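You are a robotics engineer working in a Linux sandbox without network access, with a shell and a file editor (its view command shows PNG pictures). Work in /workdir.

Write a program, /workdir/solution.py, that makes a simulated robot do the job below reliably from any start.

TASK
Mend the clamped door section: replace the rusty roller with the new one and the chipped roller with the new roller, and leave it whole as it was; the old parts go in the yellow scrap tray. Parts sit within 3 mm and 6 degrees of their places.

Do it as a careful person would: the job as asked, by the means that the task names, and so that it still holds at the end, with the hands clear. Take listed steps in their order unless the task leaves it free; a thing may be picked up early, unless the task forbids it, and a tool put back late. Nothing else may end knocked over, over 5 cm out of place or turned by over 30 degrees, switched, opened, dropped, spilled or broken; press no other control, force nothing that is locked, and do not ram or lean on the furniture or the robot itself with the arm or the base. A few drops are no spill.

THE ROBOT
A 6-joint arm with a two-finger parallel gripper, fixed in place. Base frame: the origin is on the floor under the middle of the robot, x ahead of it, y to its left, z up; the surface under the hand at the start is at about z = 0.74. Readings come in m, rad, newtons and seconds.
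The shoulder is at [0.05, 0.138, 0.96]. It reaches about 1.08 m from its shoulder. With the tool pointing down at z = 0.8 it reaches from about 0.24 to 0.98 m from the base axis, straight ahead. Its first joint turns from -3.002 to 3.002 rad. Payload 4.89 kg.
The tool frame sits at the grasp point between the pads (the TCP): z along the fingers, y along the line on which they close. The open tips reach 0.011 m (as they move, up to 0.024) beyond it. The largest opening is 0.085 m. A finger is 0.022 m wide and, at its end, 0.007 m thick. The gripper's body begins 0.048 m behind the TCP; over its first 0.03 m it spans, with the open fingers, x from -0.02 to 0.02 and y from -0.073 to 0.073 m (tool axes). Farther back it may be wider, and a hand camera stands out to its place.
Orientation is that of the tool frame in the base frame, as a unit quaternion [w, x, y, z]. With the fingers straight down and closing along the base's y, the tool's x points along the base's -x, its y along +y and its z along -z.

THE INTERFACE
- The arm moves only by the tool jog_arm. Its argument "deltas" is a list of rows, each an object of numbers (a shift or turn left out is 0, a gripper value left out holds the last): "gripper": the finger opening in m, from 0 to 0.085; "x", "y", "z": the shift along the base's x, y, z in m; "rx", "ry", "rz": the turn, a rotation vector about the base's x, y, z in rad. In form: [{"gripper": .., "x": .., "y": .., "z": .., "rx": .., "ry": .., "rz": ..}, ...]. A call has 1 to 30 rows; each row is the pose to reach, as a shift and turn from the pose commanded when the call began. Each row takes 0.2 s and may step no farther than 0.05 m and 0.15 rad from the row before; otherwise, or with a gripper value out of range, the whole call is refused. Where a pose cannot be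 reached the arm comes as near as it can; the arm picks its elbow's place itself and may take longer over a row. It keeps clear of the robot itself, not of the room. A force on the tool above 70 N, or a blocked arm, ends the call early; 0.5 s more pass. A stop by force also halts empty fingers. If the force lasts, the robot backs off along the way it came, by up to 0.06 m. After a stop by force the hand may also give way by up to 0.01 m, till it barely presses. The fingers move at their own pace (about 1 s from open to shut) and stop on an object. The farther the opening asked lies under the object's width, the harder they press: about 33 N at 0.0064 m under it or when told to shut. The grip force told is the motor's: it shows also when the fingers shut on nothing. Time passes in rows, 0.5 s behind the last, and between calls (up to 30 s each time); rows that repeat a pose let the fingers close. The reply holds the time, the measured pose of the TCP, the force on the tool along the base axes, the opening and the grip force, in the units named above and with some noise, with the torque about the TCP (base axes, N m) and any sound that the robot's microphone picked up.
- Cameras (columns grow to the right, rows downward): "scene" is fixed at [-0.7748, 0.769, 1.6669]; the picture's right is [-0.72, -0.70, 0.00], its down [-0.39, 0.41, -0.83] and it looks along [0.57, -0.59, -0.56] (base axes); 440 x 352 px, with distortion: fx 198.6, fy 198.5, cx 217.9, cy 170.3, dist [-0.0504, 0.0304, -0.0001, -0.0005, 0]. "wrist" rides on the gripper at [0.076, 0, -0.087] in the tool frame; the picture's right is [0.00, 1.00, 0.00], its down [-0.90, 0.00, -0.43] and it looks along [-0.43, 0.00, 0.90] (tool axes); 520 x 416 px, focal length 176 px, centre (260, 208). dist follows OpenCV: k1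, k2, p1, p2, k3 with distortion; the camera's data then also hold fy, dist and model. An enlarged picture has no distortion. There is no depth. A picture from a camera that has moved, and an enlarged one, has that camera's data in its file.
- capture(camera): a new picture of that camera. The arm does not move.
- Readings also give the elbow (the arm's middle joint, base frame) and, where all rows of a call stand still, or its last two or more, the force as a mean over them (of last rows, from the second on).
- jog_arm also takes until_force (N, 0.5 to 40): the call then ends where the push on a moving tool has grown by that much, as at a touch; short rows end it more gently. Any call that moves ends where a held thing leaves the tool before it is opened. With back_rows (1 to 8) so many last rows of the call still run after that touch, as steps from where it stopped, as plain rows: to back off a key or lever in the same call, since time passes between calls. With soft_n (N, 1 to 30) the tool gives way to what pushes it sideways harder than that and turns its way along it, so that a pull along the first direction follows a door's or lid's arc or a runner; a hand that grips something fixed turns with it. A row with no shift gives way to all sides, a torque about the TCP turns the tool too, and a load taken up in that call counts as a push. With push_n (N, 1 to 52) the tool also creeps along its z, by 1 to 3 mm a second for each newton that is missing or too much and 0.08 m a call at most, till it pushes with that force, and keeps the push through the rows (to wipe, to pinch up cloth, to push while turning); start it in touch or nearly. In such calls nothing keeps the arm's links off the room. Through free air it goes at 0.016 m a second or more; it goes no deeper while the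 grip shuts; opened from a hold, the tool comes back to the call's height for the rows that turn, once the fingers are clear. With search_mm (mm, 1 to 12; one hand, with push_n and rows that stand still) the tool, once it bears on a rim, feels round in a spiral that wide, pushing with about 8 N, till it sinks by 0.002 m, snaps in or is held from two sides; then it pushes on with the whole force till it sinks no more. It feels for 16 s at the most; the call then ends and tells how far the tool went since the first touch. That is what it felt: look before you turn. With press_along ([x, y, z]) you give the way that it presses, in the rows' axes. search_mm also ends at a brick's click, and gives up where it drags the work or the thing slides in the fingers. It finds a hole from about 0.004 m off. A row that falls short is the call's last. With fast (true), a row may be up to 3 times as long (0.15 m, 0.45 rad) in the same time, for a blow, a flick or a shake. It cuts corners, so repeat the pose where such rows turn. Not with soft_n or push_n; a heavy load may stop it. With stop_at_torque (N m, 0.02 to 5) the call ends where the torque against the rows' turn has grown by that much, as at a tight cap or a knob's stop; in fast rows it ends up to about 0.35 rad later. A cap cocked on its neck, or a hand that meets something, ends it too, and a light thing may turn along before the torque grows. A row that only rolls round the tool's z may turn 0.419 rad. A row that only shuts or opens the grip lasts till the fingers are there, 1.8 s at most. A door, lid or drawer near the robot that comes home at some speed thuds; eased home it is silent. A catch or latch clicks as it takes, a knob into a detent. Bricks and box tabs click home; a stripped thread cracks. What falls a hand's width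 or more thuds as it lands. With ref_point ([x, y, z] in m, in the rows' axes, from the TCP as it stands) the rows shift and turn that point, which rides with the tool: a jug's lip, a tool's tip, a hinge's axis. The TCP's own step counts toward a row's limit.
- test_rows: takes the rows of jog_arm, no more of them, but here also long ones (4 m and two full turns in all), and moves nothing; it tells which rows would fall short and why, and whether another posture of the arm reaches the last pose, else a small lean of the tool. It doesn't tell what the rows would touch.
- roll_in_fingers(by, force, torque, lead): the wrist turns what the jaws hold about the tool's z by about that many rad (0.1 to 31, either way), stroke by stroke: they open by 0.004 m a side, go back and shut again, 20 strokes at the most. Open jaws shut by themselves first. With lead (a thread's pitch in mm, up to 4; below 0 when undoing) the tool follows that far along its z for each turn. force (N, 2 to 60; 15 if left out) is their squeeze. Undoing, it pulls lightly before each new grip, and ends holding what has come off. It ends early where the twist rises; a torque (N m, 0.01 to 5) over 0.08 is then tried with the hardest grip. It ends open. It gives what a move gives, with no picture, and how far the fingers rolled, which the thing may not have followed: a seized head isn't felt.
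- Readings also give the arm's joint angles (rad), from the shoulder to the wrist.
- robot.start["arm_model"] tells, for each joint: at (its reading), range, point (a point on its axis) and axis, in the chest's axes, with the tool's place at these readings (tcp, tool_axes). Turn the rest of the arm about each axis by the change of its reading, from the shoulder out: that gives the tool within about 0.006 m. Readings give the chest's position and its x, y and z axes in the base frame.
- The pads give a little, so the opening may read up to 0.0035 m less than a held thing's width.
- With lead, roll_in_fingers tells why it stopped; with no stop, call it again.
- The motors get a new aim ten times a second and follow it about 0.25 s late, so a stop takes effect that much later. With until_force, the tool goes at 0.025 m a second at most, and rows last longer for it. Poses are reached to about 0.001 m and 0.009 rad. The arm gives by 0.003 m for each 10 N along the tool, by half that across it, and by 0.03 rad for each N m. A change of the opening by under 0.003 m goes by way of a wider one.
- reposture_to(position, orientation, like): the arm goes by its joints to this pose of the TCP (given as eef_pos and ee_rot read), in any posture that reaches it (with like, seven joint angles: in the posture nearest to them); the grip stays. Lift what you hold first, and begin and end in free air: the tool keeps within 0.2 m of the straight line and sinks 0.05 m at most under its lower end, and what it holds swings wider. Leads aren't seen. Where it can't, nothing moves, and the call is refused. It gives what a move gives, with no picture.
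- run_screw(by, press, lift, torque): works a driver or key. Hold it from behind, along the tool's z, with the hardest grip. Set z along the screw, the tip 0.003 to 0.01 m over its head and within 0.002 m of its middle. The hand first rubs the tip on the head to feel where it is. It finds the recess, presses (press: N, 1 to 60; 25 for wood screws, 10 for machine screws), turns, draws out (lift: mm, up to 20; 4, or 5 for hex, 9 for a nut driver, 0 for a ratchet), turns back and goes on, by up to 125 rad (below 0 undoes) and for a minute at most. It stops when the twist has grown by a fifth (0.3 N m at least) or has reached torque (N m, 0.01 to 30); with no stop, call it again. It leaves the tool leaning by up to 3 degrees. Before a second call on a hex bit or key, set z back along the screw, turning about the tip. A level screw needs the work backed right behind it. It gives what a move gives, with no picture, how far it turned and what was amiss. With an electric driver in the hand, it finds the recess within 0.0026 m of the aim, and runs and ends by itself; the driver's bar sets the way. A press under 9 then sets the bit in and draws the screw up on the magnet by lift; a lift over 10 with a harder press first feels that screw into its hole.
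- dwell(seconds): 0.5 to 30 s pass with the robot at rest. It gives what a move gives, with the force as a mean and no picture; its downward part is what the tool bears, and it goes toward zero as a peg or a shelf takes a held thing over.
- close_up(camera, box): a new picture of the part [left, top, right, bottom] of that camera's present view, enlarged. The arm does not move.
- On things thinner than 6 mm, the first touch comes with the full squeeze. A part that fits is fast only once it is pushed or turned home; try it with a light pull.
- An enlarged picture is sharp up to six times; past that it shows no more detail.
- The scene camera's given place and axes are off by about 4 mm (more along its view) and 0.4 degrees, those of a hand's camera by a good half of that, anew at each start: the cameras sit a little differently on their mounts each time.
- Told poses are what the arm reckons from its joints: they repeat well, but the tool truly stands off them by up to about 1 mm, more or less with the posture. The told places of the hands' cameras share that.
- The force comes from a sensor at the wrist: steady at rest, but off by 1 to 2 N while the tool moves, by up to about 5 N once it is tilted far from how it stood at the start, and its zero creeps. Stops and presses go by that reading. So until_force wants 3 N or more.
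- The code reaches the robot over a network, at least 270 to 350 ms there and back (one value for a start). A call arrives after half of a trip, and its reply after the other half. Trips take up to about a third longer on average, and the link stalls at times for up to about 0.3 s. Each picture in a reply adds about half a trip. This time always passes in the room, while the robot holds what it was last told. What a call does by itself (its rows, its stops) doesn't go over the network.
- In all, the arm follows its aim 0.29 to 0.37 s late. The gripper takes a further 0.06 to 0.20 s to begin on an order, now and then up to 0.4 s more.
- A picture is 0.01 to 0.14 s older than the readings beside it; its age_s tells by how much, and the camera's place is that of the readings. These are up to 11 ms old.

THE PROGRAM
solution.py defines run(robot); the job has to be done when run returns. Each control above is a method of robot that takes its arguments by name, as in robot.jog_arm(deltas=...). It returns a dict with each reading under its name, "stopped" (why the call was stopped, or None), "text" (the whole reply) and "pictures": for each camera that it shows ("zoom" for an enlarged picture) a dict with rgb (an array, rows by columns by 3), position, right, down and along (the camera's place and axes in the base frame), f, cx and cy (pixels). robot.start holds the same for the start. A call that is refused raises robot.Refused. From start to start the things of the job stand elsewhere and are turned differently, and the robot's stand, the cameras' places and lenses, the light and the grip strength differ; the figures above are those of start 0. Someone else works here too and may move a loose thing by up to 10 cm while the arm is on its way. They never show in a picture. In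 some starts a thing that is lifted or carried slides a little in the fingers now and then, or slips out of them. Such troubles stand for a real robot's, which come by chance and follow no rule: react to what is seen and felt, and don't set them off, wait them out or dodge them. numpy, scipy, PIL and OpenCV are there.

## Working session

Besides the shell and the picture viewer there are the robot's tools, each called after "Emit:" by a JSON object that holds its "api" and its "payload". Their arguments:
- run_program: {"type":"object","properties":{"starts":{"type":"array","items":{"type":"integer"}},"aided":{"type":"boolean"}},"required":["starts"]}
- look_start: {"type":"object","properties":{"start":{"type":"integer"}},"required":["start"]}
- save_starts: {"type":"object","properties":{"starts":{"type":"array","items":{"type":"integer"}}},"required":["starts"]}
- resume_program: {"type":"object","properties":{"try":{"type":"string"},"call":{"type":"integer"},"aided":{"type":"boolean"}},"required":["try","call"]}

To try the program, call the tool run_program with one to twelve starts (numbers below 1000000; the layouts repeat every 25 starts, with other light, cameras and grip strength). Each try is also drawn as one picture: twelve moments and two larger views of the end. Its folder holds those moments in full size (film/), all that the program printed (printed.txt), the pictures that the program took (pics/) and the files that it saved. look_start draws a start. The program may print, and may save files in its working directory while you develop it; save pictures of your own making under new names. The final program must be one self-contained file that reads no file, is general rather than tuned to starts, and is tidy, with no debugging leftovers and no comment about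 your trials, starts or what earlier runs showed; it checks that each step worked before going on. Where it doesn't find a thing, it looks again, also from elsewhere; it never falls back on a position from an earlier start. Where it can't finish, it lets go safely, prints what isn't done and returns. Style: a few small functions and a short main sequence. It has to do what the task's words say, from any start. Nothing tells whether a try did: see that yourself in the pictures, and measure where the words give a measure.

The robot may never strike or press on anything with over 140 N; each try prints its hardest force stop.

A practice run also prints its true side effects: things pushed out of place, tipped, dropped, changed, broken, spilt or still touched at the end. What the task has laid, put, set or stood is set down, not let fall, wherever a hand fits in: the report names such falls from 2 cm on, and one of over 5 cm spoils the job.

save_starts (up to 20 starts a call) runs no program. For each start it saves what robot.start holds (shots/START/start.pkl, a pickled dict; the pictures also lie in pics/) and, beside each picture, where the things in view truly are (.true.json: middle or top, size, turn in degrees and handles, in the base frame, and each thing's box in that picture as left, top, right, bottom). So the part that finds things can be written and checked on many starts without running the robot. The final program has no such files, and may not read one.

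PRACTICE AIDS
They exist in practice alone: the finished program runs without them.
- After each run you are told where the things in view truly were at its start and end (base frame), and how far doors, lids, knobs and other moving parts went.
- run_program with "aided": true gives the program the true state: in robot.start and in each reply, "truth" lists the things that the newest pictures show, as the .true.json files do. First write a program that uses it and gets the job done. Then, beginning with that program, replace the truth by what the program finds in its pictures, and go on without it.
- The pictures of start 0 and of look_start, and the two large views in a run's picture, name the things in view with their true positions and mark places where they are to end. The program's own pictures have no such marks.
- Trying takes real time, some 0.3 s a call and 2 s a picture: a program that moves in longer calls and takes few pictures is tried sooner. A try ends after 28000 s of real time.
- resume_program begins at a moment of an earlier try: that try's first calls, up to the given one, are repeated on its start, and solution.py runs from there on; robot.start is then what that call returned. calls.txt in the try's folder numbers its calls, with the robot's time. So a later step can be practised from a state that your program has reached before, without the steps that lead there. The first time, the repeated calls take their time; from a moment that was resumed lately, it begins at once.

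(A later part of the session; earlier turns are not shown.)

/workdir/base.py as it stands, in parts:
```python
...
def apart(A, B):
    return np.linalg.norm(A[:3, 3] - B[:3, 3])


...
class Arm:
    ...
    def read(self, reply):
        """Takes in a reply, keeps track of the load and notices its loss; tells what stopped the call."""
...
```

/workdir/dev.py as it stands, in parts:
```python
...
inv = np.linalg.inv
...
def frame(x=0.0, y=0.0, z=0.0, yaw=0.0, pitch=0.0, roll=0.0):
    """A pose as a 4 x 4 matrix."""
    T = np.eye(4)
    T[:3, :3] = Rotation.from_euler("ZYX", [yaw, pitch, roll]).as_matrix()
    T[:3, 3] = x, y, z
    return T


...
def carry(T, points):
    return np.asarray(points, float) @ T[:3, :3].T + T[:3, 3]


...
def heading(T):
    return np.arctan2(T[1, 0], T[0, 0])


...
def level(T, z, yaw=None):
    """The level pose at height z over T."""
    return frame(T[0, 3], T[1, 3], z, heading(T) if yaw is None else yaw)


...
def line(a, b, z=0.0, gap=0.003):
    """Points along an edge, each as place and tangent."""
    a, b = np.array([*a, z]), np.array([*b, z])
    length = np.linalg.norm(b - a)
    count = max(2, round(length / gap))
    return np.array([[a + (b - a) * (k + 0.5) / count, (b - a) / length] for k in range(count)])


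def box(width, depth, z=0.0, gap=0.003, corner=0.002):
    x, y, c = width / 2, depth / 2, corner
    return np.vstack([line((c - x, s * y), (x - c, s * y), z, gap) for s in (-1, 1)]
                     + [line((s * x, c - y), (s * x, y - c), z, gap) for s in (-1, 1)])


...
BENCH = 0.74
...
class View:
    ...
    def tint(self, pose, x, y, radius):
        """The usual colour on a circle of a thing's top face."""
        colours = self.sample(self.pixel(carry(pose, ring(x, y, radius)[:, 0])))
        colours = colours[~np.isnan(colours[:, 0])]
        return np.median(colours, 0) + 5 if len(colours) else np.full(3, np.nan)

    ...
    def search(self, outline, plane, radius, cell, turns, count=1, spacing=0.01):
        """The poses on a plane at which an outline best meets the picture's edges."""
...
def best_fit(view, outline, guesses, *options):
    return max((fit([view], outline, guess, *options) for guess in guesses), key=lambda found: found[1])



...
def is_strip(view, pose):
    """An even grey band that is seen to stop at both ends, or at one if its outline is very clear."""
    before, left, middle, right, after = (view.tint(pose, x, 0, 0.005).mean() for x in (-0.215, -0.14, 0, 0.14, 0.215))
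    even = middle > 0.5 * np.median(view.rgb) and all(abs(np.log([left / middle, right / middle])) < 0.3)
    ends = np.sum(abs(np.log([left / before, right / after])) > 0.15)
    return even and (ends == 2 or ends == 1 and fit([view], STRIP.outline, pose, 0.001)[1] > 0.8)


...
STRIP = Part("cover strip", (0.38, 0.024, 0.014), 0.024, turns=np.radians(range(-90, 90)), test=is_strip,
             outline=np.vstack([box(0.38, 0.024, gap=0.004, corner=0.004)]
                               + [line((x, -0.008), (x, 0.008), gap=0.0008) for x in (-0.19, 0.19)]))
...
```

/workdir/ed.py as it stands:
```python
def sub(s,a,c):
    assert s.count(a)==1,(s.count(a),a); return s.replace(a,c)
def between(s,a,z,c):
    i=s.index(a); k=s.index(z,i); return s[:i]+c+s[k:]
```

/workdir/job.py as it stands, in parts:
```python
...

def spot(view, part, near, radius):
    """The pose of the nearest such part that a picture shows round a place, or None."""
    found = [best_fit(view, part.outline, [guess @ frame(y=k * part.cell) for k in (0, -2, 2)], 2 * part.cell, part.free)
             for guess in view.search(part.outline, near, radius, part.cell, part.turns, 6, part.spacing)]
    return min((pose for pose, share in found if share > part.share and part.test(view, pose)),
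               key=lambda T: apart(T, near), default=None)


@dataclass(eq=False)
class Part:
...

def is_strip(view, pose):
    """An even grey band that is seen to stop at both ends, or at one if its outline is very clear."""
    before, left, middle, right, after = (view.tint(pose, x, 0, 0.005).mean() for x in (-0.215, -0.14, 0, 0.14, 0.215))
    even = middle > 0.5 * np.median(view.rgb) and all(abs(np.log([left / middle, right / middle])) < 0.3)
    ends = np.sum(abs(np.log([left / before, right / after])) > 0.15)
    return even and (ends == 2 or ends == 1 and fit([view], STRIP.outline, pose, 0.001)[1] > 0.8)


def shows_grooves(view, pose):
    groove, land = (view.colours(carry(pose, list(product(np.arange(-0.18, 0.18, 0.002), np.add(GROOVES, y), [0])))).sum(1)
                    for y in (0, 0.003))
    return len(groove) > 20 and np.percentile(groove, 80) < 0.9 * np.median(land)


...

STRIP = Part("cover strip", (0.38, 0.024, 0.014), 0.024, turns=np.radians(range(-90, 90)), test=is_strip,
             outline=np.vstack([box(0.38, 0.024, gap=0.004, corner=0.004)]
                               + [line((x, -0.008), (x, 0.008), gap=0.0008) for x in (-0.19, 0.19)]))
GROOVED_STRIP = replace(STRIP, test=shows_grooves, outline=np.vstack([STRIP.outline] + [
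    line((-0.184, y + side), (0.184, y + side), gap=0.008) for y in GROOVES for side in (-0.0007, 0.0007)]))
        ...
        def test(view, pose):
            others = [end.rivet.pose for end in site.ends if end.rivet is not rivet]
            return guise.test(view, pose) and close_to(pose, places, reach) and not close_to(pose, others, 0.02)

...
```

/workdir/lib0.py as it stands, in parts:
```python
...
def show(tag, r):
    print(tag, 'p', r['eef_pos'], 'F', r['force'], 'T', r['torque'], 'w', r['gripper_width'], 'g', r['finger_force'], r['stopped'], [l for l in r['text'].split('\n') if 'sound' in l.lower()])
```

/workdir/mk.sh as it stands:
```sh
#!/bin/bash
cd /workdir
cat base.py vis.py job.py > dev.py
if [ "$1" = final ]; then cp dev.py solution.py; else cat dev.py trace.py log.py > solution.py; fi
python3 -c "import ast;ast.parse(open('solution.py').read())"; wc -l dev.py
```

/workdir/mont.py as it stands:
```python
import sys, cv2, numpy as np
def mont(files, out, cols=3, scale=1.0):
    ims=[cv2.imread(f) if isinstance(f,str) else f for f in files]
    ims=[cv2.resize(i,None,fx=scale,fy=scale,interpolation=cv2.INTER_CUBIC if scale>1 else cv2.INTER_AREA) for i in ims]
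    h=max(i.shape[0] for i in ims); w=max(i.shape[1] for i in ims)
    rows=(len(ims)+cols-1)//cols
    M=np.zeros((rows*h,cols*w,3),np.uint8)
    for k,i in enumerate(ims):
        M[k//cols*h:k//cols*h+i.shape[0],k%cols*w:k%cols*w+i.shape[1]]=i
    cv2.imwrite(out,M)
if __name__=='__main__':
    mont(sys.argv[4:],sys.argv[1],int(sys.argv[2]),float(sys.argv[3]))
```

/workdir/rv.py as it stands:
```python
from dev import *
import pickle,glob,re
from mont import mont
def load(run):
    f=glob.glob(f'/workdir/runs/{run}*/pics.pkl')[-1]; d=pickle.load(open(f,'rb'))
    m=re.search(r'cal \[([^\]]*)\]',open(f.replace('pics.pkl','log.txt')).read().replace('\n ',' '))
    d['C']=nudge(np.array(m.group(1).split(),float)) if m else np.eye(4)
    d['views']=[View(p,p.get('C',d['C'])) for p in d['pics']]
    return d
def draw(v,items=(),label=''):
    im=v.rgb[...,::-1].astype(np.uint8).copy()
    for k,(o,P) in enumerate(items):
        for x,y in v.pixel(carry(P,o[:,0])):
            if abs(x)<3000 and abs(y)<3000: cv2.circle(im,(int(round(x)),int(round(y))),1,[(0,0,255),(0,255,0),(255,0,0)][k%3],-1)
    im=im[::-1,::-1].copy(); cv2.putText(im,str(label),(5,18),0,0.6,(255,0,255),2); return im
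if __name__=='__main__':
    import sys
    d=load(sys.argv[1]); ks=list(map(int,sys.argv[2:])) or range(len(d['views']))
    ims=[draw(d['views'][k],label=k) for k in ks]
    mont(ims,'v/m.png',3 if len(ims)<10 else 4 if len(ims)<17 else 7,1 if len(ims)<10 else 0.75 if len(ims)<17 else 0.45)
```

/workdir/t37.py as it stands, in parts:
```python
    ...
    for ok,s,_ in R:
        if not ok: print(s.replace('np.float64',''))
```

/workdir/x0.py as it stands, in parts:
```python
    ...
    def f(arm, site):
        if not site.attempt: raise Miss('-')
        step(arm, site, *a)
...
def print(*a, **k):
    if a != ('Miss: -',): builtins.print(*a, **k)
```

View /workdir/v/m.png

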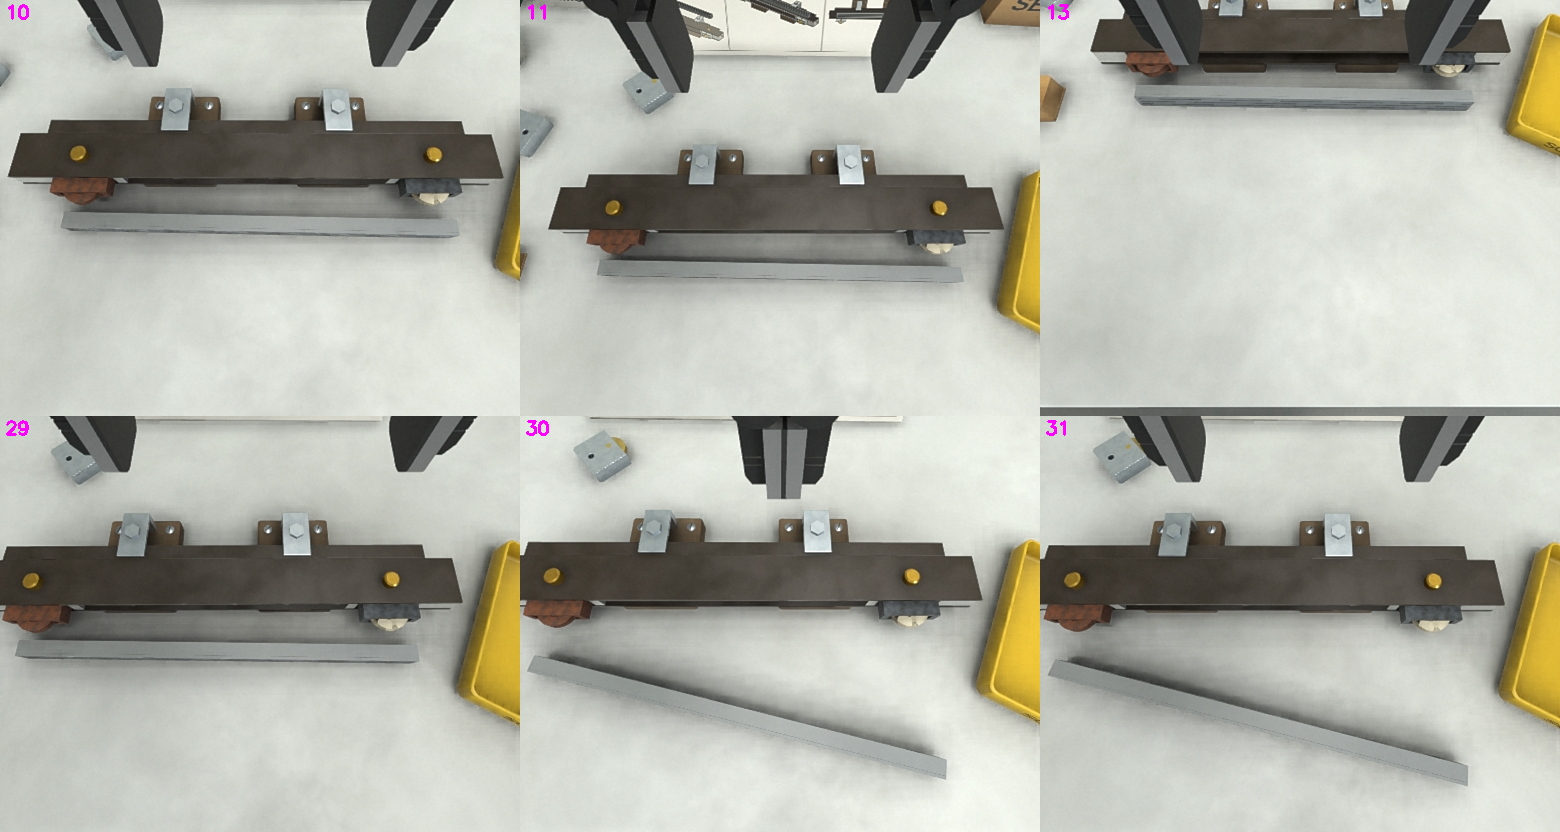

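```bash
cd /workdir; cat log.py | head -90; cat t31.py | head -40; grep -l "cover strip slipped\|'cover strip', site" runs/*/solution.py | wc -l; grep -c "cover strip slipped" runs/*/printed.txt | grep -v ":0"; ls e*.py
```

```text
# ================= development harness =================
import time as _time, traceback as _tb, pickle as _pk
_LOG = open('log.txt', 'w'); _S = {'D': np.eye(4), 'n': 0, 'depth': 0, 'pics': [], 'arm': None, 'true': {}}
def _p(T):
    E = inv(_S['D']) @ T
    return '(%.4f %.4f %.4f y%.1f)' % (*E[:3, 3], np.degrees(heading(E)))
def _fmt(x):
    if isinstance(x, np.ndarray) and x.shape == (4, 4): return _p(x) if x[2, 3] > 0.5 else 'rel' + _fmt(np.r_[x[:3, 3]]) + 'lean%.0f' % np.degrees(np.arccos(min(1, abs(x[2, 2]))))
    if isinstance(x, np.ndarray): return np.array2string(x, precision=4, suppress_small=True) if x.size < 10 else '..'
    if isinstance(x, float): return '%.4f' % x
    if hasattr(x, 'name'): return x.name + ('' if x.pose is None else _p(x.pose))
    if isinstance(x, (tuple, list)): return '[' + ' '.join(map(_fmt, x)) + ']' if len(x) < 7 else '[..]'
    return str(x) if isinstance(x, (str, int, bool, type(None), np.bool_)) else '.'
def note(*a):
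    print('  ' * _S['depth'] + ' '.join(map(_fmt, a)), file=_LOG, flush=True)
def _true(r, radius):
    return [f"{t['name'][:7]}{_p(frame(*t.get('centre', t.get('top')), np.radians(t.get('yaw', 0))))}t{t.get('tilt')}" for t in r.get('truth') or []
            if t.get('tilt') is not None and np.linalg.norm(np.array(t.get('centre', t.get('top'))) - _S['tcp']) < radius]
class _Proxy:
    def __init__(s, r): s._r = r; s.start = r.start; s.Refused = r.Refused
    def __getattr__(s, name):
        def call(**k):
            r = getattr(s._r, name)(**k); _S['n'] += 1; arm = _S['arm']
            if name in ('close_up', 'capture'):
                pic = list(r['pictures'].values())[0]
                _S['pics'].append(dict(pic, n=_S['n'], T=arm.pose, C=arm.correction, truth=r.get('truth'), load=arm.load and arm.load.name, hold=arm.hold, solids=_S.get('site') and solids(_S['site']), tag=_S.get('tag')))
                note(f"#{_S['n']} pic{len(_S['pics'])-1}", *_true(r, 0.1))
                if arm.load and r.get('truth'):
                    P = arm.load.pose
                    near = [t for t in r['truth'] if t.get('tilt') is not None and t['name'].endswith(arm.load.name[-5:]) and np.linalg.norm(np.array(t['centre']) - P[:3, 3]) < 0.04]
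                    for t in near: note('HELD', t['name'], carry(inv(P), t['centre']) + [0, 0, arm.load.size[2] / 2], 'tilt', t['tilt'], 'want %.0f' % np.degrees(np.arccos(min(1, P[2, 2]))))
            elif 'eef_pos' in r:
                T = frame(*r['eef_pos']); T[:3, :3] = Rotation.from_quat(np.roll(r['ee_rot'], -1)).as_matrix(); _S['tcp'] = T[:3, 3]
                F = _S['D'][:3, :3].T @ r['force']
                extra = {a: b for a, b in r.items() if a not in _S['keys'] and not a.startswith(('joints allow', 'stop', 'mean', 'heard')) and a not in ('stopped', 'text', 'pictures', 'truth')}
                snd = [l for l in r['text'].splitlines() if 'sound' in l.lower() or 'hear' in l.lower()]
                note(f"#{_S['n']} t{r['clock']:.0f}", name[:3], len(k.get('deltas', [])), *[f'{a}={b}' for a, b in k.items() if a != 'deltas'], T @ inv(DOWN), 'lean%.0f' % np.degrees(np.arccos(min(1, -T[2, 2]))),
                     'F(%.1f %.1f %.1f)' % tuple(F), 'w%.4f' % r['gripper_width'], (r['stopped'] or '')[:48], *snd, 'EXTRA ' + str(extra) if extra else '')
            return r
        return call
def _wrap(f, name, quiet=False):
    def g(*a, **k):
        if not quiet: note('>', name, *[x for x in a if _fmt(x) != '.'])
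        _S['depth'] += 1
        try: r = f(*a, **k)
        except Exception as e:
            _S['depth'] -= 1; note('!', name, repr(e)); raise
        _S['depth'] -= 1
        if name == 'find_door': _S['D'] = level(r, 0)
        if name == 'measure' and a[1] is DOOR: note('door moved by', r[0]); _S['D'] = level(r[0], 0)
        if name == 'calibrate': note('cal', np.r_[a[0].correction[:3, 3], rotvec(a[0].correction)])
        if r is not None: note('<', name, r)
        return r
    return g
for _n in _TRACE: globals()[_n] = _wrap(globals()[_n], _n, _n in ('fit', 'covered', 'seen_hold', 'loose_grip'))
_fit = fit
def fit(views, outline, pose, reach=0.004, free=(0, 1, 5)):
    r = _fit(views, outline, pose, reach, free)
    import sys as _sys
    if _sys._getframe(1).f_code.co_name != '<genexpr>': note('< fit', r)
    return r
best_fit = _wrap(best_fit, 'best_fit', True)
_init, _feel = Arm.__init__, Arm.feel
def _init2(self, robot): _S['arm'] = self; _init(self, robot)
def _feel2(self, goal, force, step=0.002):
    if self.load and force != 6 and force != 35 and self.robot.start.get('truth') is not None: self.zoom(self.pose @ frame(z=0.025), 0.04)
    return _feel(self, goal, force, step)
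Arm.__init__, Arm.feel = _init2, _feel2
_run = run
def run(robot):
    _S['keys'] = set(robot.start); _S['tcp'] = np.array(robot.start['eef_pos'])
    try: _run(_Proxy(robot))
    except Exception: note(_tb.format_exc()); print('CRASH', _tb.format_exc()[-70:].splitlines()[-1])
    _pk.dump({'pics': _S['pics'], 'D': _S['D']}, open('pics.pkl', 'wb'))
from rv import *
def crop(v,P,r=0.06,items=()):
    c=v.pixel(P); h=v.f*r/np.linalg.norm(v.camera[:3,3]-P); s=208/h
    M=np.array([[s,0,260-s*c[0]],[0,s,208-s*c[1]]]); im=cv2.warpAffine(v.rgb[...,::-1].astype(np.uint8),M,(520,416),flags=cv2.INTER_CUBIC)
    for k,pts in enumerate(items):
        for x,y in v.pixel(pts)@M[:,:2].T+M[:,2]: cv2.circle(im,(int(round(x)),int(round(y))),1,[(0,0,255),(0,255,0),(255,0,0)][k%3],-1)
    return im[::-1,::-1].copy()
def seeing(d,P,lo=0):
    return [k for k,v in enumerate(d['views']) if k>=lo and (lambda p:20<p[0]<500 and 20<p[1]<min(400,v.middle[1]+0.09*v.f))(v.pixel(P))]
if __name__=='__main__':
    a=load('042_start118'); D=a['D']; P=carry(D,[0.077,-0.0233,0.746])
    ks=seeing(a,P,46); print(ks)
    ims=[]
    for k in ks[:6]:
        v=a['views'][k]; print(k,np.round(carry(inv(D),v.camera[:3,3]),3),round(v.f))
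        ims.append(crop(v,P,0.05,[carry(D,line((0.04,-0.016),(0.12,-0.016),0.74)[:,0]),carry(D,line((0.0,-0.021),(0.05,-0.021),0.762)[:,0])]))
        near=level(D@frame(0.077,-0.023),BENCH+0.0078,heading(D)); part=LYING_RIVET
        for g in v.search(part.outline,near,0.03,part.cell,part.turns,3,part.spacing,part.where):
            T,s=best_fit(v,part.outline,[g@frame(y=j*part.cell) for j in (0,-2,2)],0.002,part.free)
            print('   ',np.round((inv(D)@T)[:2,3],4),round(np.degrees(heading(inv(D)@T))),round(s,2),is_head(v,T),is_lying_rivet(v,T))
    mont(ims,'v/m.png',3,1)
4
runs/020_start144/printed.txt:1
runs/026_start146/printed.txt:1
runs/028_start157/printed.txt:1
runs/029_start163/printed.txt:1
runs/036_start176/printed.txt:1
runs/045_start203/printed.txt:1
runs/045_start209/printed.txt:1
runs/046_start207/printed.txt:1
e10.py
e11.py
e8.py
e9.py
ed.py
ex.py
```

```bash
cd /workdir; cat > t50.py <<'EOF'
from rv import *
import sys
ON_SIDE = replace(STRIP, size=(0.38, 0.014, 0.024), outline=np.vstack([box(0.38, 0.014, gap=0.004, corner=0.003)]
                               + [line((x, -0.004), (x, 0.004), gap=0.0004) for x in (-0.19, 0.19)]))
def cands(view, part, near, radius):
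    found = [best_fit(view, part.outline, [guess @ frame(y=k * part.cell) for k in (0, -2, 2)], 2 * part.cell, part.free)
             for guess in view.search(part.outline, near, radius, part.cell, part.turns, 6, part.spacing)]
    return [(p,s,is_strip(view,p)) for p,s in found]
for run in sys.argv[1:]:
    d=load(run); D=d['D']
    for k,(p,v) in enumerate(zip(d['pics'],d['views'])):
        t=[t for t in p['truth'] or [] if t['name']=='cover strip']
        if not t or p['load'] or v.camera[2,3]<1.05 or k<6 or v.f>420: continue
        t=t[0]; c=carry(inv(D),t['centre'])
        tcp=(inv(D)@p['T'])[:2,3]
        if np.linalg.norm(c[:2]-tcp)>0.2: continue
        near=level(p['T'],BENCH,heading(D))
        out=[]
        for part in (STRIP,ON_SIDE):
            r=[(np.round(1000*((inv(D)@P)[:2,3]-c[:2])).astype(int).tolist(),round(s,2),int(ok)) for P,s,ok in cands(v,part,near@frame(z=part.size[2]),0.22) if s>0.5 and (ok or np.linalg.norm((inv(D)@P)[:2,3]-c[:2])<0.02)]
            out.append(r)
        print(run,k,round(v.f),np.round(c*1000).astype(int),t['tilt'],*out,sep='  ')
EOF
python3 t50.py 048_start100 048_start102 2>&1 | sed 's/np.float64//g' | cut -c1-220
```

```text
048_start100  8  252  [ -1   0 799]  0  [([-198, -44], (0.62), 1)]  []
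048_start100  9  176  [ -7 -56 752]  90  [([6, -5], (0.84), 1), ([-67, 29], (0.75), 1), ([52, 23], (0.76), 1)]  [([-1, 0], (0.98), 1)]
048_start100  10  369  [ -7 -56 752]  90  [([-4, -1], (0.73), 1), ([-46, 21], (0.72), 1), ([52, 21], (0.65), 1)]  [([-1, 0], (0.94), 1)]
048_start100  11  367  [ -6 -99 752]  90  [([3, -4], (0.67), 0)]  [([-11, 17], (0.73), 0)]
048_start100  12  318  [ -6 -99 752]  90  [([5, 1], (0.72), 0)]  []
048_start100  13  318  [ -6 -99 752]  90  [([4, -3], (0.85), 1), ([-24, 2], (0.81), 1)]  [([-1, 0], (0.94), 1)]
048_start100  15  365  [ -6 -99 752]  90  [([2, -1], (0.85), 1)]  [([-4, -14], (0.84), 1)]
048_start100  16  367  [ -6 -99 752]  90  [([3, -3], (0.85), 1)]  [([4, 14], (0.76), 1)]
048_start100  24  176  [   0 -230  747]  0  [([0, -3], (0.87), 1)]  [([0, -19], (0.79), 1), ([-15, 13], (0.73), 1)]
048_start100  27  176  [ -5 -61 747]  0  [([-1, -3], (0.99), 1), ([-77, 2], (0.84), 1), ([90, 37], (0.69), 1)]  []
048_start100  28  369  [ -5 -61 747]  0  [([-1, 0], (0.97), 1), ([49, 29], (0.69), 1), ([-37, 0], (0.86), 1)]  [([27, -17], (0.6), 1), ([-6, -15], (0.7), 0)]
048_start100  29  364  [ -4 -94 747]  0  [([0, 0], (0.99), 1)]  [([-3, 14], (0.67), 1)]
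048_start100  30  364  [ -4 -94 747]  0  [([-1, 0], (0.98), 1)]  [([0, 16], (0.72), 1)]
048_start100  34  176  [   0 -230  747]  0  [([0, -3], (0.88), 1)]  [([3, -19], (0.82), 1), ([-7, 14], (0.76), 1)]
048_start100  37  176  [ -7 -66 747]  180  [([0, -1], (0.98), 1), ([-75, 0], (0.84), 1), ([-190, 2], (0.82), 1)]  [([-4, 17], (0.68), 0), ([-7, -16], (0.66), 0)]
048_start100  38  368  [ -7 -66 747]  180  [([0, 0], (0.98), 1), ([-50, 34], (0.67), 1)]  [([25, -21], (0.65), 1)]
048_start100  39  367  [ -7 -66 747]  180  [([0, 0], (0.99), 1), ([49, 23], (0.68), 1)]  [([28, -21], (0.65), 1)]
048_start100  40  367  [ -5 -99 747]  180  [([25, 79], (0.81), 1), ([0, 0], (0.99), 1)]  [([-5, 18], (0.7), 1)]
048_start100  41  367  [ -5 -99 747]  180  [([0, 0], (0.97), 1), ([-32, 5], (0.87), 1)]  [([13, 14], (0.67), 1)]
048_start100  52  176  [   0 -229  747]  0  [([0, -4], (0.87), 1)]  [([-2, -21], (0.73), 1), ([-7, 13], (0.78), 1)]
048_start100  55  176  [  8 -20 799]  0  [([31, 15], (0.84), 1), ([-33, 8], (0.82), 1)]  [([-26, 20], (0.87), 1)]
048_start100  58  367  [  8 -20 799]  0  [([31, 7], (0.85), 1), ([-1, 7], (0.78), 0)]  []
048_start100  59  367  [  8 -20 799]  0  [([26, 7], (0.86), 1)]  []
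048_start100  60  320  [  8 -20 799]  0  [([-36, 14], (0.87), 1)]  [([-30, 15], (0.95), 1)]
048_start100  64  176  [   0 -230  747]  0  [([0, -3], (0.91), 1)]  [([10, -20], (0.8), 1), ([-5, 13], (0.72), 1)]
048_start100  67  176  [ -8 -65 752]  90  [([4, 2], (0.84), 1), ([92, 34], (0.75), 1)]  [([-1, 0], (0.96), 1)]
048_start100  68  367  [ -8 -65 752]  90  [([4, 2], (0.77), 1)]  [([-1, 0], (0.97), 1)]
048_start100  69  365  [  -6 -101  752]  90  [([4, -2], (0.69), 0)]  [([-13, 16], (0.72), 1)]
048_start100  70  318  [  -6 -101  752]  90  [([-4, 3], (0.7), 0)]  []
048_start100  72  363  [  -6 -101  752]  90  [([2, -1], (0.84), 1)]  [([-7, -14], (0.84), 1), ([26, -19], (0.8), 1)]
048_start100  73  363  [  -6 -101  752]  90  [([3, -3], (0.85), 1)]  [([-1, 0], (0.92), 1)]
048_start100  81  176  [   0 -229  747]  0  [([0, 0], (0.86), 1)]  [([0, -20], (0.81), 1), ([-14, 13], (0.74), 1)]
048_start102  8  252  [  0   0 799]  0  []  []
048_start102  9  176  [  3 -57 752]  90  [([4, -3], (0.76), 0)]  [([2, 1], (0.98), 0)]
048_start102  10  368  [  3 -57 752]  90  [([-3, 4], (0.73), 0), ([42, 22], (0.66), 1)]  [([2, 1], (0.9), 0)]
048_start102  11  321  [  3 -57 752]  90  [([-3, 7], (0.6), 0), ([42, 25], (0.74), 1)]  [([2, 1], (0.87), 0)]
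048_start102  13  367  [  3 -57 752]  90  [([-4, 2], (0.78), 0), ([35, 2], (0.83), 1)]  [([1, 1], (0.98), 0)]
048_start102  14  368  [  3 -57 752]  90  [([-3, -2], (0.79), 0)]  [([2, 1], (0.91), 0)]
048_start102  15  370  [  3 -57 752]  90  []  []
048_start102  20  367  [  3 -57 752]  90  [([2, -2], (0.79), 0)]  [([1, 1], (0.99), 0)]
048_start102  21  368  [  3 -57 752]  90  [([-6, -1], (0.87), 0)]  [([-5, 1], (0.98), 0)]
048_start102  28  368  [  3 -57 752]  90  [([-3, 4], (0.74), 0)]  [([2, 1], (0.92), 0)]
048_start102  29  368  [  3 -57 752]  90  [([4, 6], (0.69), 0), ([40, 23], (0.7), 1)]  [([2, 1], (0.91), 0)]
048_start102  30  360  [  -3 -114  752]  90  [([3, -4], (0.65), 0), ([47, 86], (0.58), 1)]  [([0, 2], (0.83), 0)]
048_start102  31  368  [  -3 -114  752]  90  [([4, 2], (0.65), 1)]  [([0, 1], (0.85), 0)]
048_start102  32  368  [  -3 -114  752]  90  [([4, -2], (0.83), 1)]  [([0, 1], (0.88), 1)]
048_start102  40  176  [   0 -229  747]  0  [([0, 2], (0.93), 1)]  [([4, 19], (0.72), 1), ([8, -18], (0.83), 0)]
048_start102  43  176  [  7 -63 747]  0  [([1, 0], (0.98), 1)]  [([20, -15], (0.86), 1)]
048_start102  44  368  [  7 -63 747]  0  [([0, -5], (0.87), 1), ([38, 33], (0.69), 1)]  [([10, -20], (0.61), 1)]
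048_start102  45  367  [  7 -92 747]  0  [([0, 6], (0.89), 1)]  [([-6, 11], (0.75), 0)]
048_start102  49  176  [  -1 -230  747]  0  [([1, -2], (0.99), 1)]  [([7, 14], (0.79), 1), ([11, -16], (0.79), 1)]
048_start102  52  176  [  6 -82 747]  180  [([1, 1], (0.93), 1)]  [([37, 56], (0.79), 1), ([9, -18], (0.5), 0)]
048_start102  53  367  [  6 -82 747]  180  [([1, 2], (0.92), 1)]  []
048_start102  54  369  [  6 -82 747]  180  [([1, 2], (0.98), 1), ([32, 4], (0.85), 1)]  [([-12, 18], (0.6), 1)]
048_start102  65  176  [  -1 -229  747]  0  [([1, 0], (0.91), 1)]  [([-11, -17], (0.8), 1), ([-11, 18], (0.72), 1)]
048_start102  68  176  [  -1 -103  747]  0  [([1, 1], (0.94), 1), ([-66, 80], (0.7), 1)]  [([-7, 15], (0.72), 1), ([6, -6], (0.7), 0)]
048_start102  71  368  [  -1 -103  747]  0  [([1, 1], (0.88), 1)]  [([5, 15], (0.69), 1), ([-2, -13], (0.56), 0)]
048_start102  72  368  [  -1 -103  747]  0  [([0, 1], (0.97), 1)]  [([3, 12], (0.72), 1), ([5, -11], (0.74), 0)]
048_start102  76  176  [  -1 -230  747]  0  [([1, 4], (0.86), 1)]  [([1, -17], (0.83), 0), ([-12, 15], (0.66), 1)]
048_start102  79  176  [  0 -65 752]  90  [([-3, -2], (0.71), 0)]  [([2, 1], (0.98), 0)]
048_start102  80  368  [  0 -65 752]  90  [([-3, 5], (0.77), 1), ([33, 5], (0.78), 1)]  [([2, 1], (0.9), 1)]
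048_start102  81  365  [   0 -104  752]  90  [([-3, 1], (0.73), 1)]  [([3, 16], (0.73), 1)]
048_start102  82  365  [   0 -104  752]  90  [([5, -1], (0.87), 1)]  [([2, 2], (0.9), 1), ([16, 85], (0.73), 1)]
048_start102  90  176  [  -1 -230  747]  0  [([0, -2], (0.84), 1)]  [([-3, 14], (0.66), 1), ([2, -17], (0.81), 1)]
```

```bash
cd /workdir; cat > t51.py <<'EOF'
from rv import *
import sys
ON_SIDE = replace(STRIP, size=(0.38, 0.014, 0.024), outline=np.vstack([box(0.38, 0.014, gap=0.004, corner=0.003)]
                               + [line((x, -0.004), (x, 0.004), gap=0.0004) for x in (-0.19, 0.19)]))
def cands(view, part, near, radius):
    return [best_fit(view, part.outline, [guess @ frame(y=k * part.cell) for k in (0, -2, 2)], 2 * part.cell, part.free)
             for guess in view.search(part.outline, near, radius, part.cell, part.turns, 6, part.spacing)]
rows=[]
for run in sys.argv[1:]:
    d=load(run); D=d['D']
    for k,(p,v) in enumerate(zip(d['pics'],d['views'])):
        if p['load'] or v.camera[2,3]<1.05 or k<6 or v.f>420 or v.f<300 or p['truth'] is None: continue
        t=[t for t in p['truth'] or [] if t['name']=='cover strip']
        c=carry(inv(D),t[0]['centre']) if t else np.array([9,9,9.])
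        if 0.78<c[2]<1: continue
        near=level(p['T'],BENCH,heading(D))
        for gi,part in enumerate((STRIP,ON_SIDE)):
            for P,s in cands(v,part,near@frame(z=part.size[2]),0.22):
                if s<0.5: continue
                e=(inv(D)@P)[:2,3]-c[:2]
                tints=np.array([v.tint(P,x,0,0.004) for x in (-0.215,-0.198,-0.18,-0.14,0,0.14,0.18,0.198,0.215)])
                rows.append(dict(run=run,k=k,guise=gi,e=e,s=s,tints=tints,med=np.median(v.rgb),tilt=t[0]['tilt'] if t else -1,c=c,P=inv(D)@P,off=np.linalg.norm(c[:2]-(inv(D)@near)[:2,3]),dn=np.linalg.norm((inv(near)@P)[:2,3])))
pickle.dump(rows,open('v/strips_%s.pkl'%sys.argv[1],'wb'))
EOF
for r in 048_start100 048_start102 020_start144 026_start146 028_start157 029_start163 036_start176 045_start203 045_start209 046_start207; do python3 t51.py $r > /dev/null 2>v/err_$r & done; wait; cat v/err_0* | tail -5; cat > t52.py <<'EOF'
import pickle,glob,numpy as np
R=[r for f in sorted(glob.glob('v/strips_*.pkl')) for r in pickle.load(open(f,'rb'))]
print(len(R))
for r in R:
    good=abs(r['e'][0])<0.012 and abs(r['e'][1])<0.008
    if good and r['run']=='048_start102' and r['guise']==1: print(r['k'],round(r['s'],2),np.round(r['tints'].mean(1)),round(r['med']))
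EOF
python3 t52.py
```

```text
2719
10 0.9 [205. 185. 134. 136. 169. 163. 167. 186. 162.] 203
11 0.87 [204. 188. 132. 138. 171. 163. 165. 188. 161.] 199
13 0.98 [212. 189. 147. 156. 170. 165. 167. 182. 176.] 211
14 0.91 [193. 172. 124. 131. 159. 151. 155. 172. 153.] 194
20 0.99 [ nan  nan  nan  nan 144. 148. 154. 174. 177.] 192
21 0.98 [216. 196. 148. 162. 171.  nan  nan  nan  nan] 216
28 0.92 [219. 199. 144. 146. 181. 174. 178. 201. 177.] 218
29 0.91 [ nan 183. 132. 131. 155. 157. 158. 178. 164.] 192
30 0.83 [ nan 213. 158. 155. 175. 177. 178. 241. 247.] 206
31 0.85 [ nan 195. 147. 146. 165. 166. 166. 226. 232.] 191
32 0.88 [213. 203. 150. 149. 168. 168. 170. 228. 232.] 204
80 0.9 [205. 192. 142. 140. 167. 162. 161. 187. 165.] 199
82 0.9 [220. 205. 154. 153. 177. 171. 171. 210. 185.] 210
```

```bash
cd /workdir; cat > t52.py <<'EOF'
import pickle,glob,numpy as np,itertools,warnings
warnings.simplefilter('ignore')
R=[r for f in sorted(glob.glob('v/strips_*.pkl')) for r in pickle.load(open(f,'rb'))]
G={}
for r in R: G.setdefault((r['run'],r['k']),[]).append(r)
def good(r): return abs(r['e'][0])<0.012 and abs(r['e'][1])<0.008
def old(c):
    ok=[]
    for r in c:
        if r['guise']: continue
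        b,_,_,l,m,rr,_,_,a=r['tints'].mean(1)
        even=m>0.5*r['med'] and all(abs(np.log([l/m,rr/m]))<0.3); ends=np.sum(abs(np.log([l/b,rr/a]))>0.15)
        if r['s']>0.55 and even and (ends==2 or ends==1 and r['s']>0.8): ok.append(r)
    return min(ok,key=lambda r:r['dn'],default=None)
def new(c,smin,step,ev=0.3,w=0.0):
    ok=[]
    for r in c:
        _,b,l2,l,m,rr,r2,a,_=r['tints'].mean(1)
        even=m>0.5*r['med'] and all(abs(np.log([l2/m,r2/m]))<ev); ends=np.sum(abs(np.log([l2/b,r2/a]))>step)
        if even and r['s']>smin[ends]: ok.append((r['s']+w*ends,r))
    return max(ok,key=lambda x:x[0],default=(0,None))[1]
def ev(f,name,show=False):
    hit=miss=wrong=fp=tn=0
    for key,c in G.items():
        r=f(c); vis=c[0]['off']<0.08
        if vis:
            if r is None: miss+=1; show and print('  miss',key,c[0]['tilt'],np.round(c[0]['c'],3),[(x['guise'],round(x['s'],2),np.round(x['tints'].mean(1))) for x in c if good(x)])
            elif good(r): hit+=1
            else: wrong+=1; show and print('  wrong',key,r['tilt'],r['guise'],np.round(r['e'],3),round(r['s'],2),[(x['guise'],round(x['s'],2)) for x in c if good(x)])
        elif r is not None and np.linalg.norm(r['e'])>0.04 and abs(r['e'][1])>0.02: fp+=1; show and print('  fp',key,r['guise'],np.round(r['P'][:2,3],3),round(r['s'],2),np.round(r['tints'].mean(1)))
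        else: tn+=1
    print(name,'hit',hit,'miss',miss,'wrong',wrong,'| fp',fp,'other',tn)
ev(old,'old')
for smin in ((2,.8,.55),(2,.8,.7),(2,.85,.7),(2,2,.7),(2,.85,.75)):
    for step in (0.05,0.08,0.12):
        for e in (0.3,0.4):
            ev(lambda c:new(c,smin,step,e,0.05),(smin,step,e))
ev(lambda c:new(c,(2,.85,.7),0.08,0.4,0.05),'x',True)
EOF
python3 t52.py | sed 's/np.float64//g; s/array//g; s/, dtype=float32//g' | cut -c1-220
```

```text
old hit 51 miss 5 wrong 5 | fp 6 other 220
((2, 0.8, 0.55), 0.05, 0.3) hit 58 miss 0 wrong 3 | fp 16 other 210
((2, 0.8, 0.55), 0.05, 0.4) hit 58 miss 0 wrong 3 | fp 24 other 202
((2, 0.8, 0.55), 0.08, 0.3) hit 58 miss 0 wrong 3 | fp 6 other 220
((2, 0.8, 0.55), 0.08, 0.4) hit 58 miss 0 wrong 3 | fp 11 other 215
((2, 0.8, 0.55), 0.12, 0.3) hit 58 miss 0 wrong 3 | fp 4 other 222
((2, 0.8, 0.55), 0.12, 0.4) hit 58 miss 0 wrong 3 | fp 8 other 218
((2, 0.8, 0.7), 0.05, 0.3) hit 58 miss 0 wrong 3 | fp 5 other 221
((2, 0.8, 0.7), 0.05, 0.4) hit 58 miss 0 wrong 3 | fp 7 other 219
((2, 0.8, 0.7), 0.08, 0.3) hit 58 miss 0 wrong 3 | fp 2 other 224
((2, 0.8, 0.7), 0.08, 0.4) hit 58 miss 0 wrong 3 | fp 4 other 222
((2, 0.8, 0.7), 0.12, 0.3) hit 58 miss 0 wrong 3 | fp 2 other 224
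((2, 0.8, 0.7), 0.12, 0.4) hit 58 miss 0 wrong 3 | fp 3 other 223
((2, 0.85, 0.7), 0.05, 0.3) hit 58 miss 0 wrong 3 | fp 2 other 224
((2, 0.85, 0.7), 0.05, 0.4) hit 58 miss 0 wrong 3 | fp 3 other 223
((2, 0.85, 0.7), 0.08, 0.3) hit 58 miss 0 wrong 3 | fp 1 other 225
((2, 0.85, 0.7), 0.08, 0.4) hit 58 miss 0 wrong 3 | fp 2 other 224
((2, 0.85, 0.7), 0.12, 0.3) hit 58 miss 0 wrong 3 | fp 1 other 225
((2, 0.85, 0.7), 0.12, 0.4) hit 58 miss 0 wrong 3 | fp 1 other 225
((2, 2, 0.7), 0.05, 0.3) hit 55 miss 3 wrong 3 | fp 1 other 225
((2, 2, 0.7), 0.05, 0.4) hit 55 miss 1 wrong 5 | fp 2 other 224
((2, 2, 0.7), 0.08, 0.3) hit 53 miss 5 wrong 3 | fp 1 other 225
((2, 2, 0.7), 0.08, 0.4) hit 53 miss 3 wrong 5 | fp 2 other 224
((2, 2, 0.7), 0.12, 0.3) hit 48 miss 7 wrong 6 | fp 1 other 225
((2, 2, 0.7), 0.12, 0.4) hit 48 miss 4 wrong 9 | fp 1 other 225
((2, 0.85, 0.75), 0.05, 0.3) hit 57 miss 2 wrong 2 | fp 2 other 224
((2, 0.85, 0.75), 0.05, 0.4) hit 57 miss 1 wrong 3 | fp 3 other 223
((2, 0.85, 0.75), 0.08, 0.3) hit 57 miss 2 wrong 2 | fp 1 other 225
((2, 0.85, 0.75), 0.08, 0.4) hit 57 miss 2 wrong 2 | fp 2 other 224
((2, 0.85, 0.75), 0.12, 0.3) hit 57 miss 2 wrong 2 | fp 1 other 225
((2, 0.85, 0.75), 0.12, 0.4) hit 57 miss 2 wrong 2 | fp 1 other 225
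  wrong ('028_start157', 11) 90 0 [-0.004  0.008] 0.78 []
  fp ('029_start163', 33) 1 [ 0.06  -0.021] 0.85 [ 68.  77.  95.  98. 121.  79. 159.  97. 126.]
  fp ('036_start176', 43) 1 [-0.161 -0.027] 0.75 [157. 150. 137. 130.  94.  88.  77.  57.  67.]
  wrong ('048_start100', 11) 90 1 [-0.011  0.017] 0.73 [(0, (0.67))]
  wrong ('048_start100', 69) 90 0 [0.091 0.156] 0.77 [(0, (0.69))]
x hit 58 miss 0 wrong 3 | fp 2 other 224
```

```bash
cd /workdir; cp job.py job8.py; cp base.py base8.py; cp vis.py vis8.py; cat ed.py; python3 - <<'EOF'
from ed import *
s=open('job.py').read()
s=between(s,'def spot(view, part, near, radius):','@dataclass(eq=False)','''def sightings(view, part, near, radius, slides=(0, -2, 2)):
    """The poses round a place at which a part's outline fits a picture best, each with the share of it that was found."""
    return [best_fit(view, part.outline, [guess @ frame(y=k * part.cell) for k in slides], 2 * part.cell, part.free)
            for guess in view.search(part.outline, near, radius, part.cell, part.turns, 6, part.spacing)]


def spot(view, part, near, radius):
    """The pose of the nearest such part that a picture shows round a place, or None."""
    return min((pose for pose, share in sightings(view, part, near, radius) if share > part.share and part.test(view, pose)),
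               key=lambda T: apart(T, near), default=None)


''')
s=between(s,'def is_strip(view, pose):','def shows_grooves','''def spot_strip(view, part, near, radius):
    """The clearest even grey band of the strip's size, flat or on its side; the fainter it is, the more ends must show."""
    bands = []
    for guise in (part, STRIP_ON_SIDE):
        for pose, share in sightings(view, guise, near @ frame(z=guise.size[2] - part.size[2]), radius, range(-6, 7, 2)):
            before, left, middle, right, after = (view.tint(pose, x, 0, 0.004).mean() for x in (-0.198, -0.18, 0, 0.18, 0.198))
            even = middle > 0.5 * np.median(view.rgb) and all(abs(np.log([left / middle, right / middle])) < 0.3)
            ends = np.sum(abs(np.log([left / before, right / after])) > 0.09)
            if even and ends and share > 1 - 0.15 * ends:
                bands.append((level(pose, near[2, 3]), share + 0.05 * ends))
    return max(bands, key=lambda band: band[1], default=[None])[0]


''')
s=sub(s,'turns=np.radians(range(-90, 90)), test=is_strip,','turns=np.radians(range(-90, 90)), spot=spot_strip,')
s=sub(s,'GROOVED_STRIP = replace(','''STRIP_ON_SIDE = replace(STRIP, size=(0.38, 0.014, 0.024), outline=STRIP.outline * (1, 14 / 24, 1))
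GROOVED_STRIP = replace(''')
open('job.py','w').write(s)
EOF
./mk.sh; grep -n "is_strip" *.py | grep -v "job[0-9]\|^t[0-9]\|good"; grep -n "^def sightings" -A12 job.py; awk 'length>125 {print FILENAME": "FNR": "length}' job.py; cat trace.py
```

```text
def sub(s,a,c):
    assert s.count(a)==1,(s.count(a),a); return s.replace(a,c)
def between(s,a,z,c):
    i=s.index(a); k=s.index(z,i); return s[:i]+c+s[k:]
1192 dev.py
dev_before.py:425:def is_strip(view, pose):
dev_before.py:458:STRIP = Part("cover strip", (0.38, 0.024, 0.014), 0.024, turns=np.radians(range(-90, 90)), test=is_strip, outline=np.vstack(
6:def sightings(view, part, near, radius, slides=(0, -2, 2)):
7-    """The poses round a place at which a part's outline fits a picture best, each with the share of it that was found."""
8-    return [best_fit(view, part.outline, [guess @ frame(y=k * part.cell) for k in slides], 2 * part.cell, part.free)
9-            for guess in view.search(part.outline, near, radius, part.cell, part.turns, 6, part.spacing)]
10-
11-
12-def spot(view, part, near, radius):
13-    """The pose of the nearest such part that a picture shows round a place, or None."""
14-    return min((pose for pose, share in sightings(view, part, near, radius) if share > part.share and part.test(view, pose)),
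15-               key=lambda T: apart(T, near), default=None)
16-
17-
18-@dataclass(eq=False)
job.py: 116: 127
_TRACE = 'find_door locate calibrate measure seen_hold free_place covered tray_place take set_down take_strip relocate_strip take_standing_rivet lay_strip_flat flip_strip lay_ready take_loose_roller take_fallen_rivet find_rivet draw_rivet push_rivet let_go survey park_strip park_rivet scrap_roller insert_roller refit_rivet refit_strip'.split()
```

```bash
cd /workdir; python3 - <<'EOF'
from ed import *
s=open('job.py').read()
s=sub(s,'''            before, left, middle, right, after = (view.tint(pose, x, 0, 0.004).mean() for x in (-0.198, -0.18, 0, 0.18, 0.198))
''','''            before, left, middle, right, after = (view.tint(pose, x, 0, 0.004).mean()
                                                  for x in (-0.198, -0.18, 0, 0.18, 0.198))
''')
open('job.py','w').write(s)
EOF
./mk.sh; cat > t53.py <<'EOF'
from rv import *
import sys,time,warnings
for run in sys.argv[1:]:
    d=load(run); D=d['D']; n=dict(hit=0,miss=0,wrong=0,fp=0,other=0); t0=time.process_time(); cnt=0
    for k,(p,v) in enumerate(zip(d['pics'],d['views'])):
        if p['load'] or v.camera[2,3]<1.05 or k<6 or v.f>420 or v.f<300 or p['truth'] is None: continue
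        t=[t for t in p['truth'] or [] if t['name']=='cover strip']
        c=carry(inv(D),t[0]['centre']) if t else np.array([9,9,9.])
        if 0.78<c[2]<1: continue
        near=level(p['T'],BENCH+0.014,heading(D)); off=np.linalg.norm(c[:2]-(inv(D)@near)[:2,3])
        if off>0.08 and k%2: continue
        P=spot_strip(v,STRIP,near,0.22); cnt+=1
        e=None if P is None else (inv(D)@P)[:2,3]-c[:2]
        if off<0.08:
            w='miss' if e is None else 'hit' if abs(e[0])<0.012 and abs(e[1])<0.008 else 'wrong'
        else: w='fp' if e is not None and np.linalg.norm(e)>0.04 and abs(e[1])>0.02 else 'other'
        n[w]+=1
        if w not in('hit','other'): print(run,k,w,e,t and t[0]['tilt'],np.round(c,3))
    print(run,n,'%.1f s each'%((time.process_time()-t0)/max(1,cnt)))
EOF
nproc; for r in 048_start100 048_start102 020_start144 026_start146 028_start157 029_start163 036_start176 045_start203 045_start209 046_start207; do python3 t53.py $r 2>&1 & done; wait
```

```text
1193 dev.py
2
026_start146 {'hit': 1, 'miss': 0, 'wrong': 0, 'fp': 0, 'other': 0} 3.5 s each
028_start157 11 wrong [-0.00380073  0.00807133] 90 [-0.001 -0.189  0.752]
028_start157 {'hit': 1, 'miss': 0, 'wrong': 1, 'fp': 0, 'other': 0} 3.4 s each
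029_start163 {'hit': 0, 'miss': 0, 'wrong': 0, 'fp': 0, 'other': 5} 3.5 s each
046_start207 {'hit': 0, 'miss': 0, 'wrong': 0, 'fp': 0, 'other': 8} 3.6 s each
045_start209 {'hit': 10, 'miss': 0, 'wrong': 0, 'fp': 0, 'other': 0} 3.5 s each
020_start144 {'hit': 8, 'miss': 0, 'wrong': 0, 'fp': 0, 'other': 7} 3.4 s each
036_start176 {'hit': 2, 'miss': 0, 'wrong': 0, 'fp': 0, 'other': 15} 3.5 s each
048_start100 {'hit': 14, 'miss': 0, 'wrong': 0, 'fp': 0, 'other': 4} 3.5 s each
048_start102 30 fp [0.08633689 0.15873182] 90 [-0.003 -0.114  0.752]
048_start102 {'hit': 14, 'miss': 0, 'wrong': 0, 'fp': 1, 'other': 6} 3.4 s each
045_start203 {'hit': 10, 'miss': 0, 'wrong': 0, 'fp': 0, 'other': 67} 3.1 s each
```

```bash
cd /workdir; sed -i 's/share > 1 - 0.15 \* ends/share > 0.9 - 0.1 * ends/' job.py; ./mk.sh final; awk 'length>125' solution.py; python3 t53.py 048_start102 & python3 t53.py 045_start203; wait; cp solution.py final049.py
```

```text
1193 dev.py
048_start102 30 fp [0.08633689 0.15873182] 90 [-0.003 -0.114  0.752]
048_start102 {'hit': 14, 'miss': 0, 'wrong': 0, 'fp': 1, 'other': 6} 3.1 s each
045_start203 154 fp [0.0712112  0.07856404] 0 [ 0.011 -0.099  0.747]
045_start203 {'hit': 10, 'miss': 0, 'wrong': 0, 'fp': 1, 'other': 66} 3.1 s each
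```

```bash
cd /workdir; sed -i 's/share > 0.9 - 0.1 \* ends/share > 1 - 0.15 * ends/' job.py; ./mk.sh final; cp solution.py final049.py; grep -n "0.15 \* ends" solution.py
```

```text
1193 dev.py
458:            if even and ends and share > 1 - 0.15 * ends:
```

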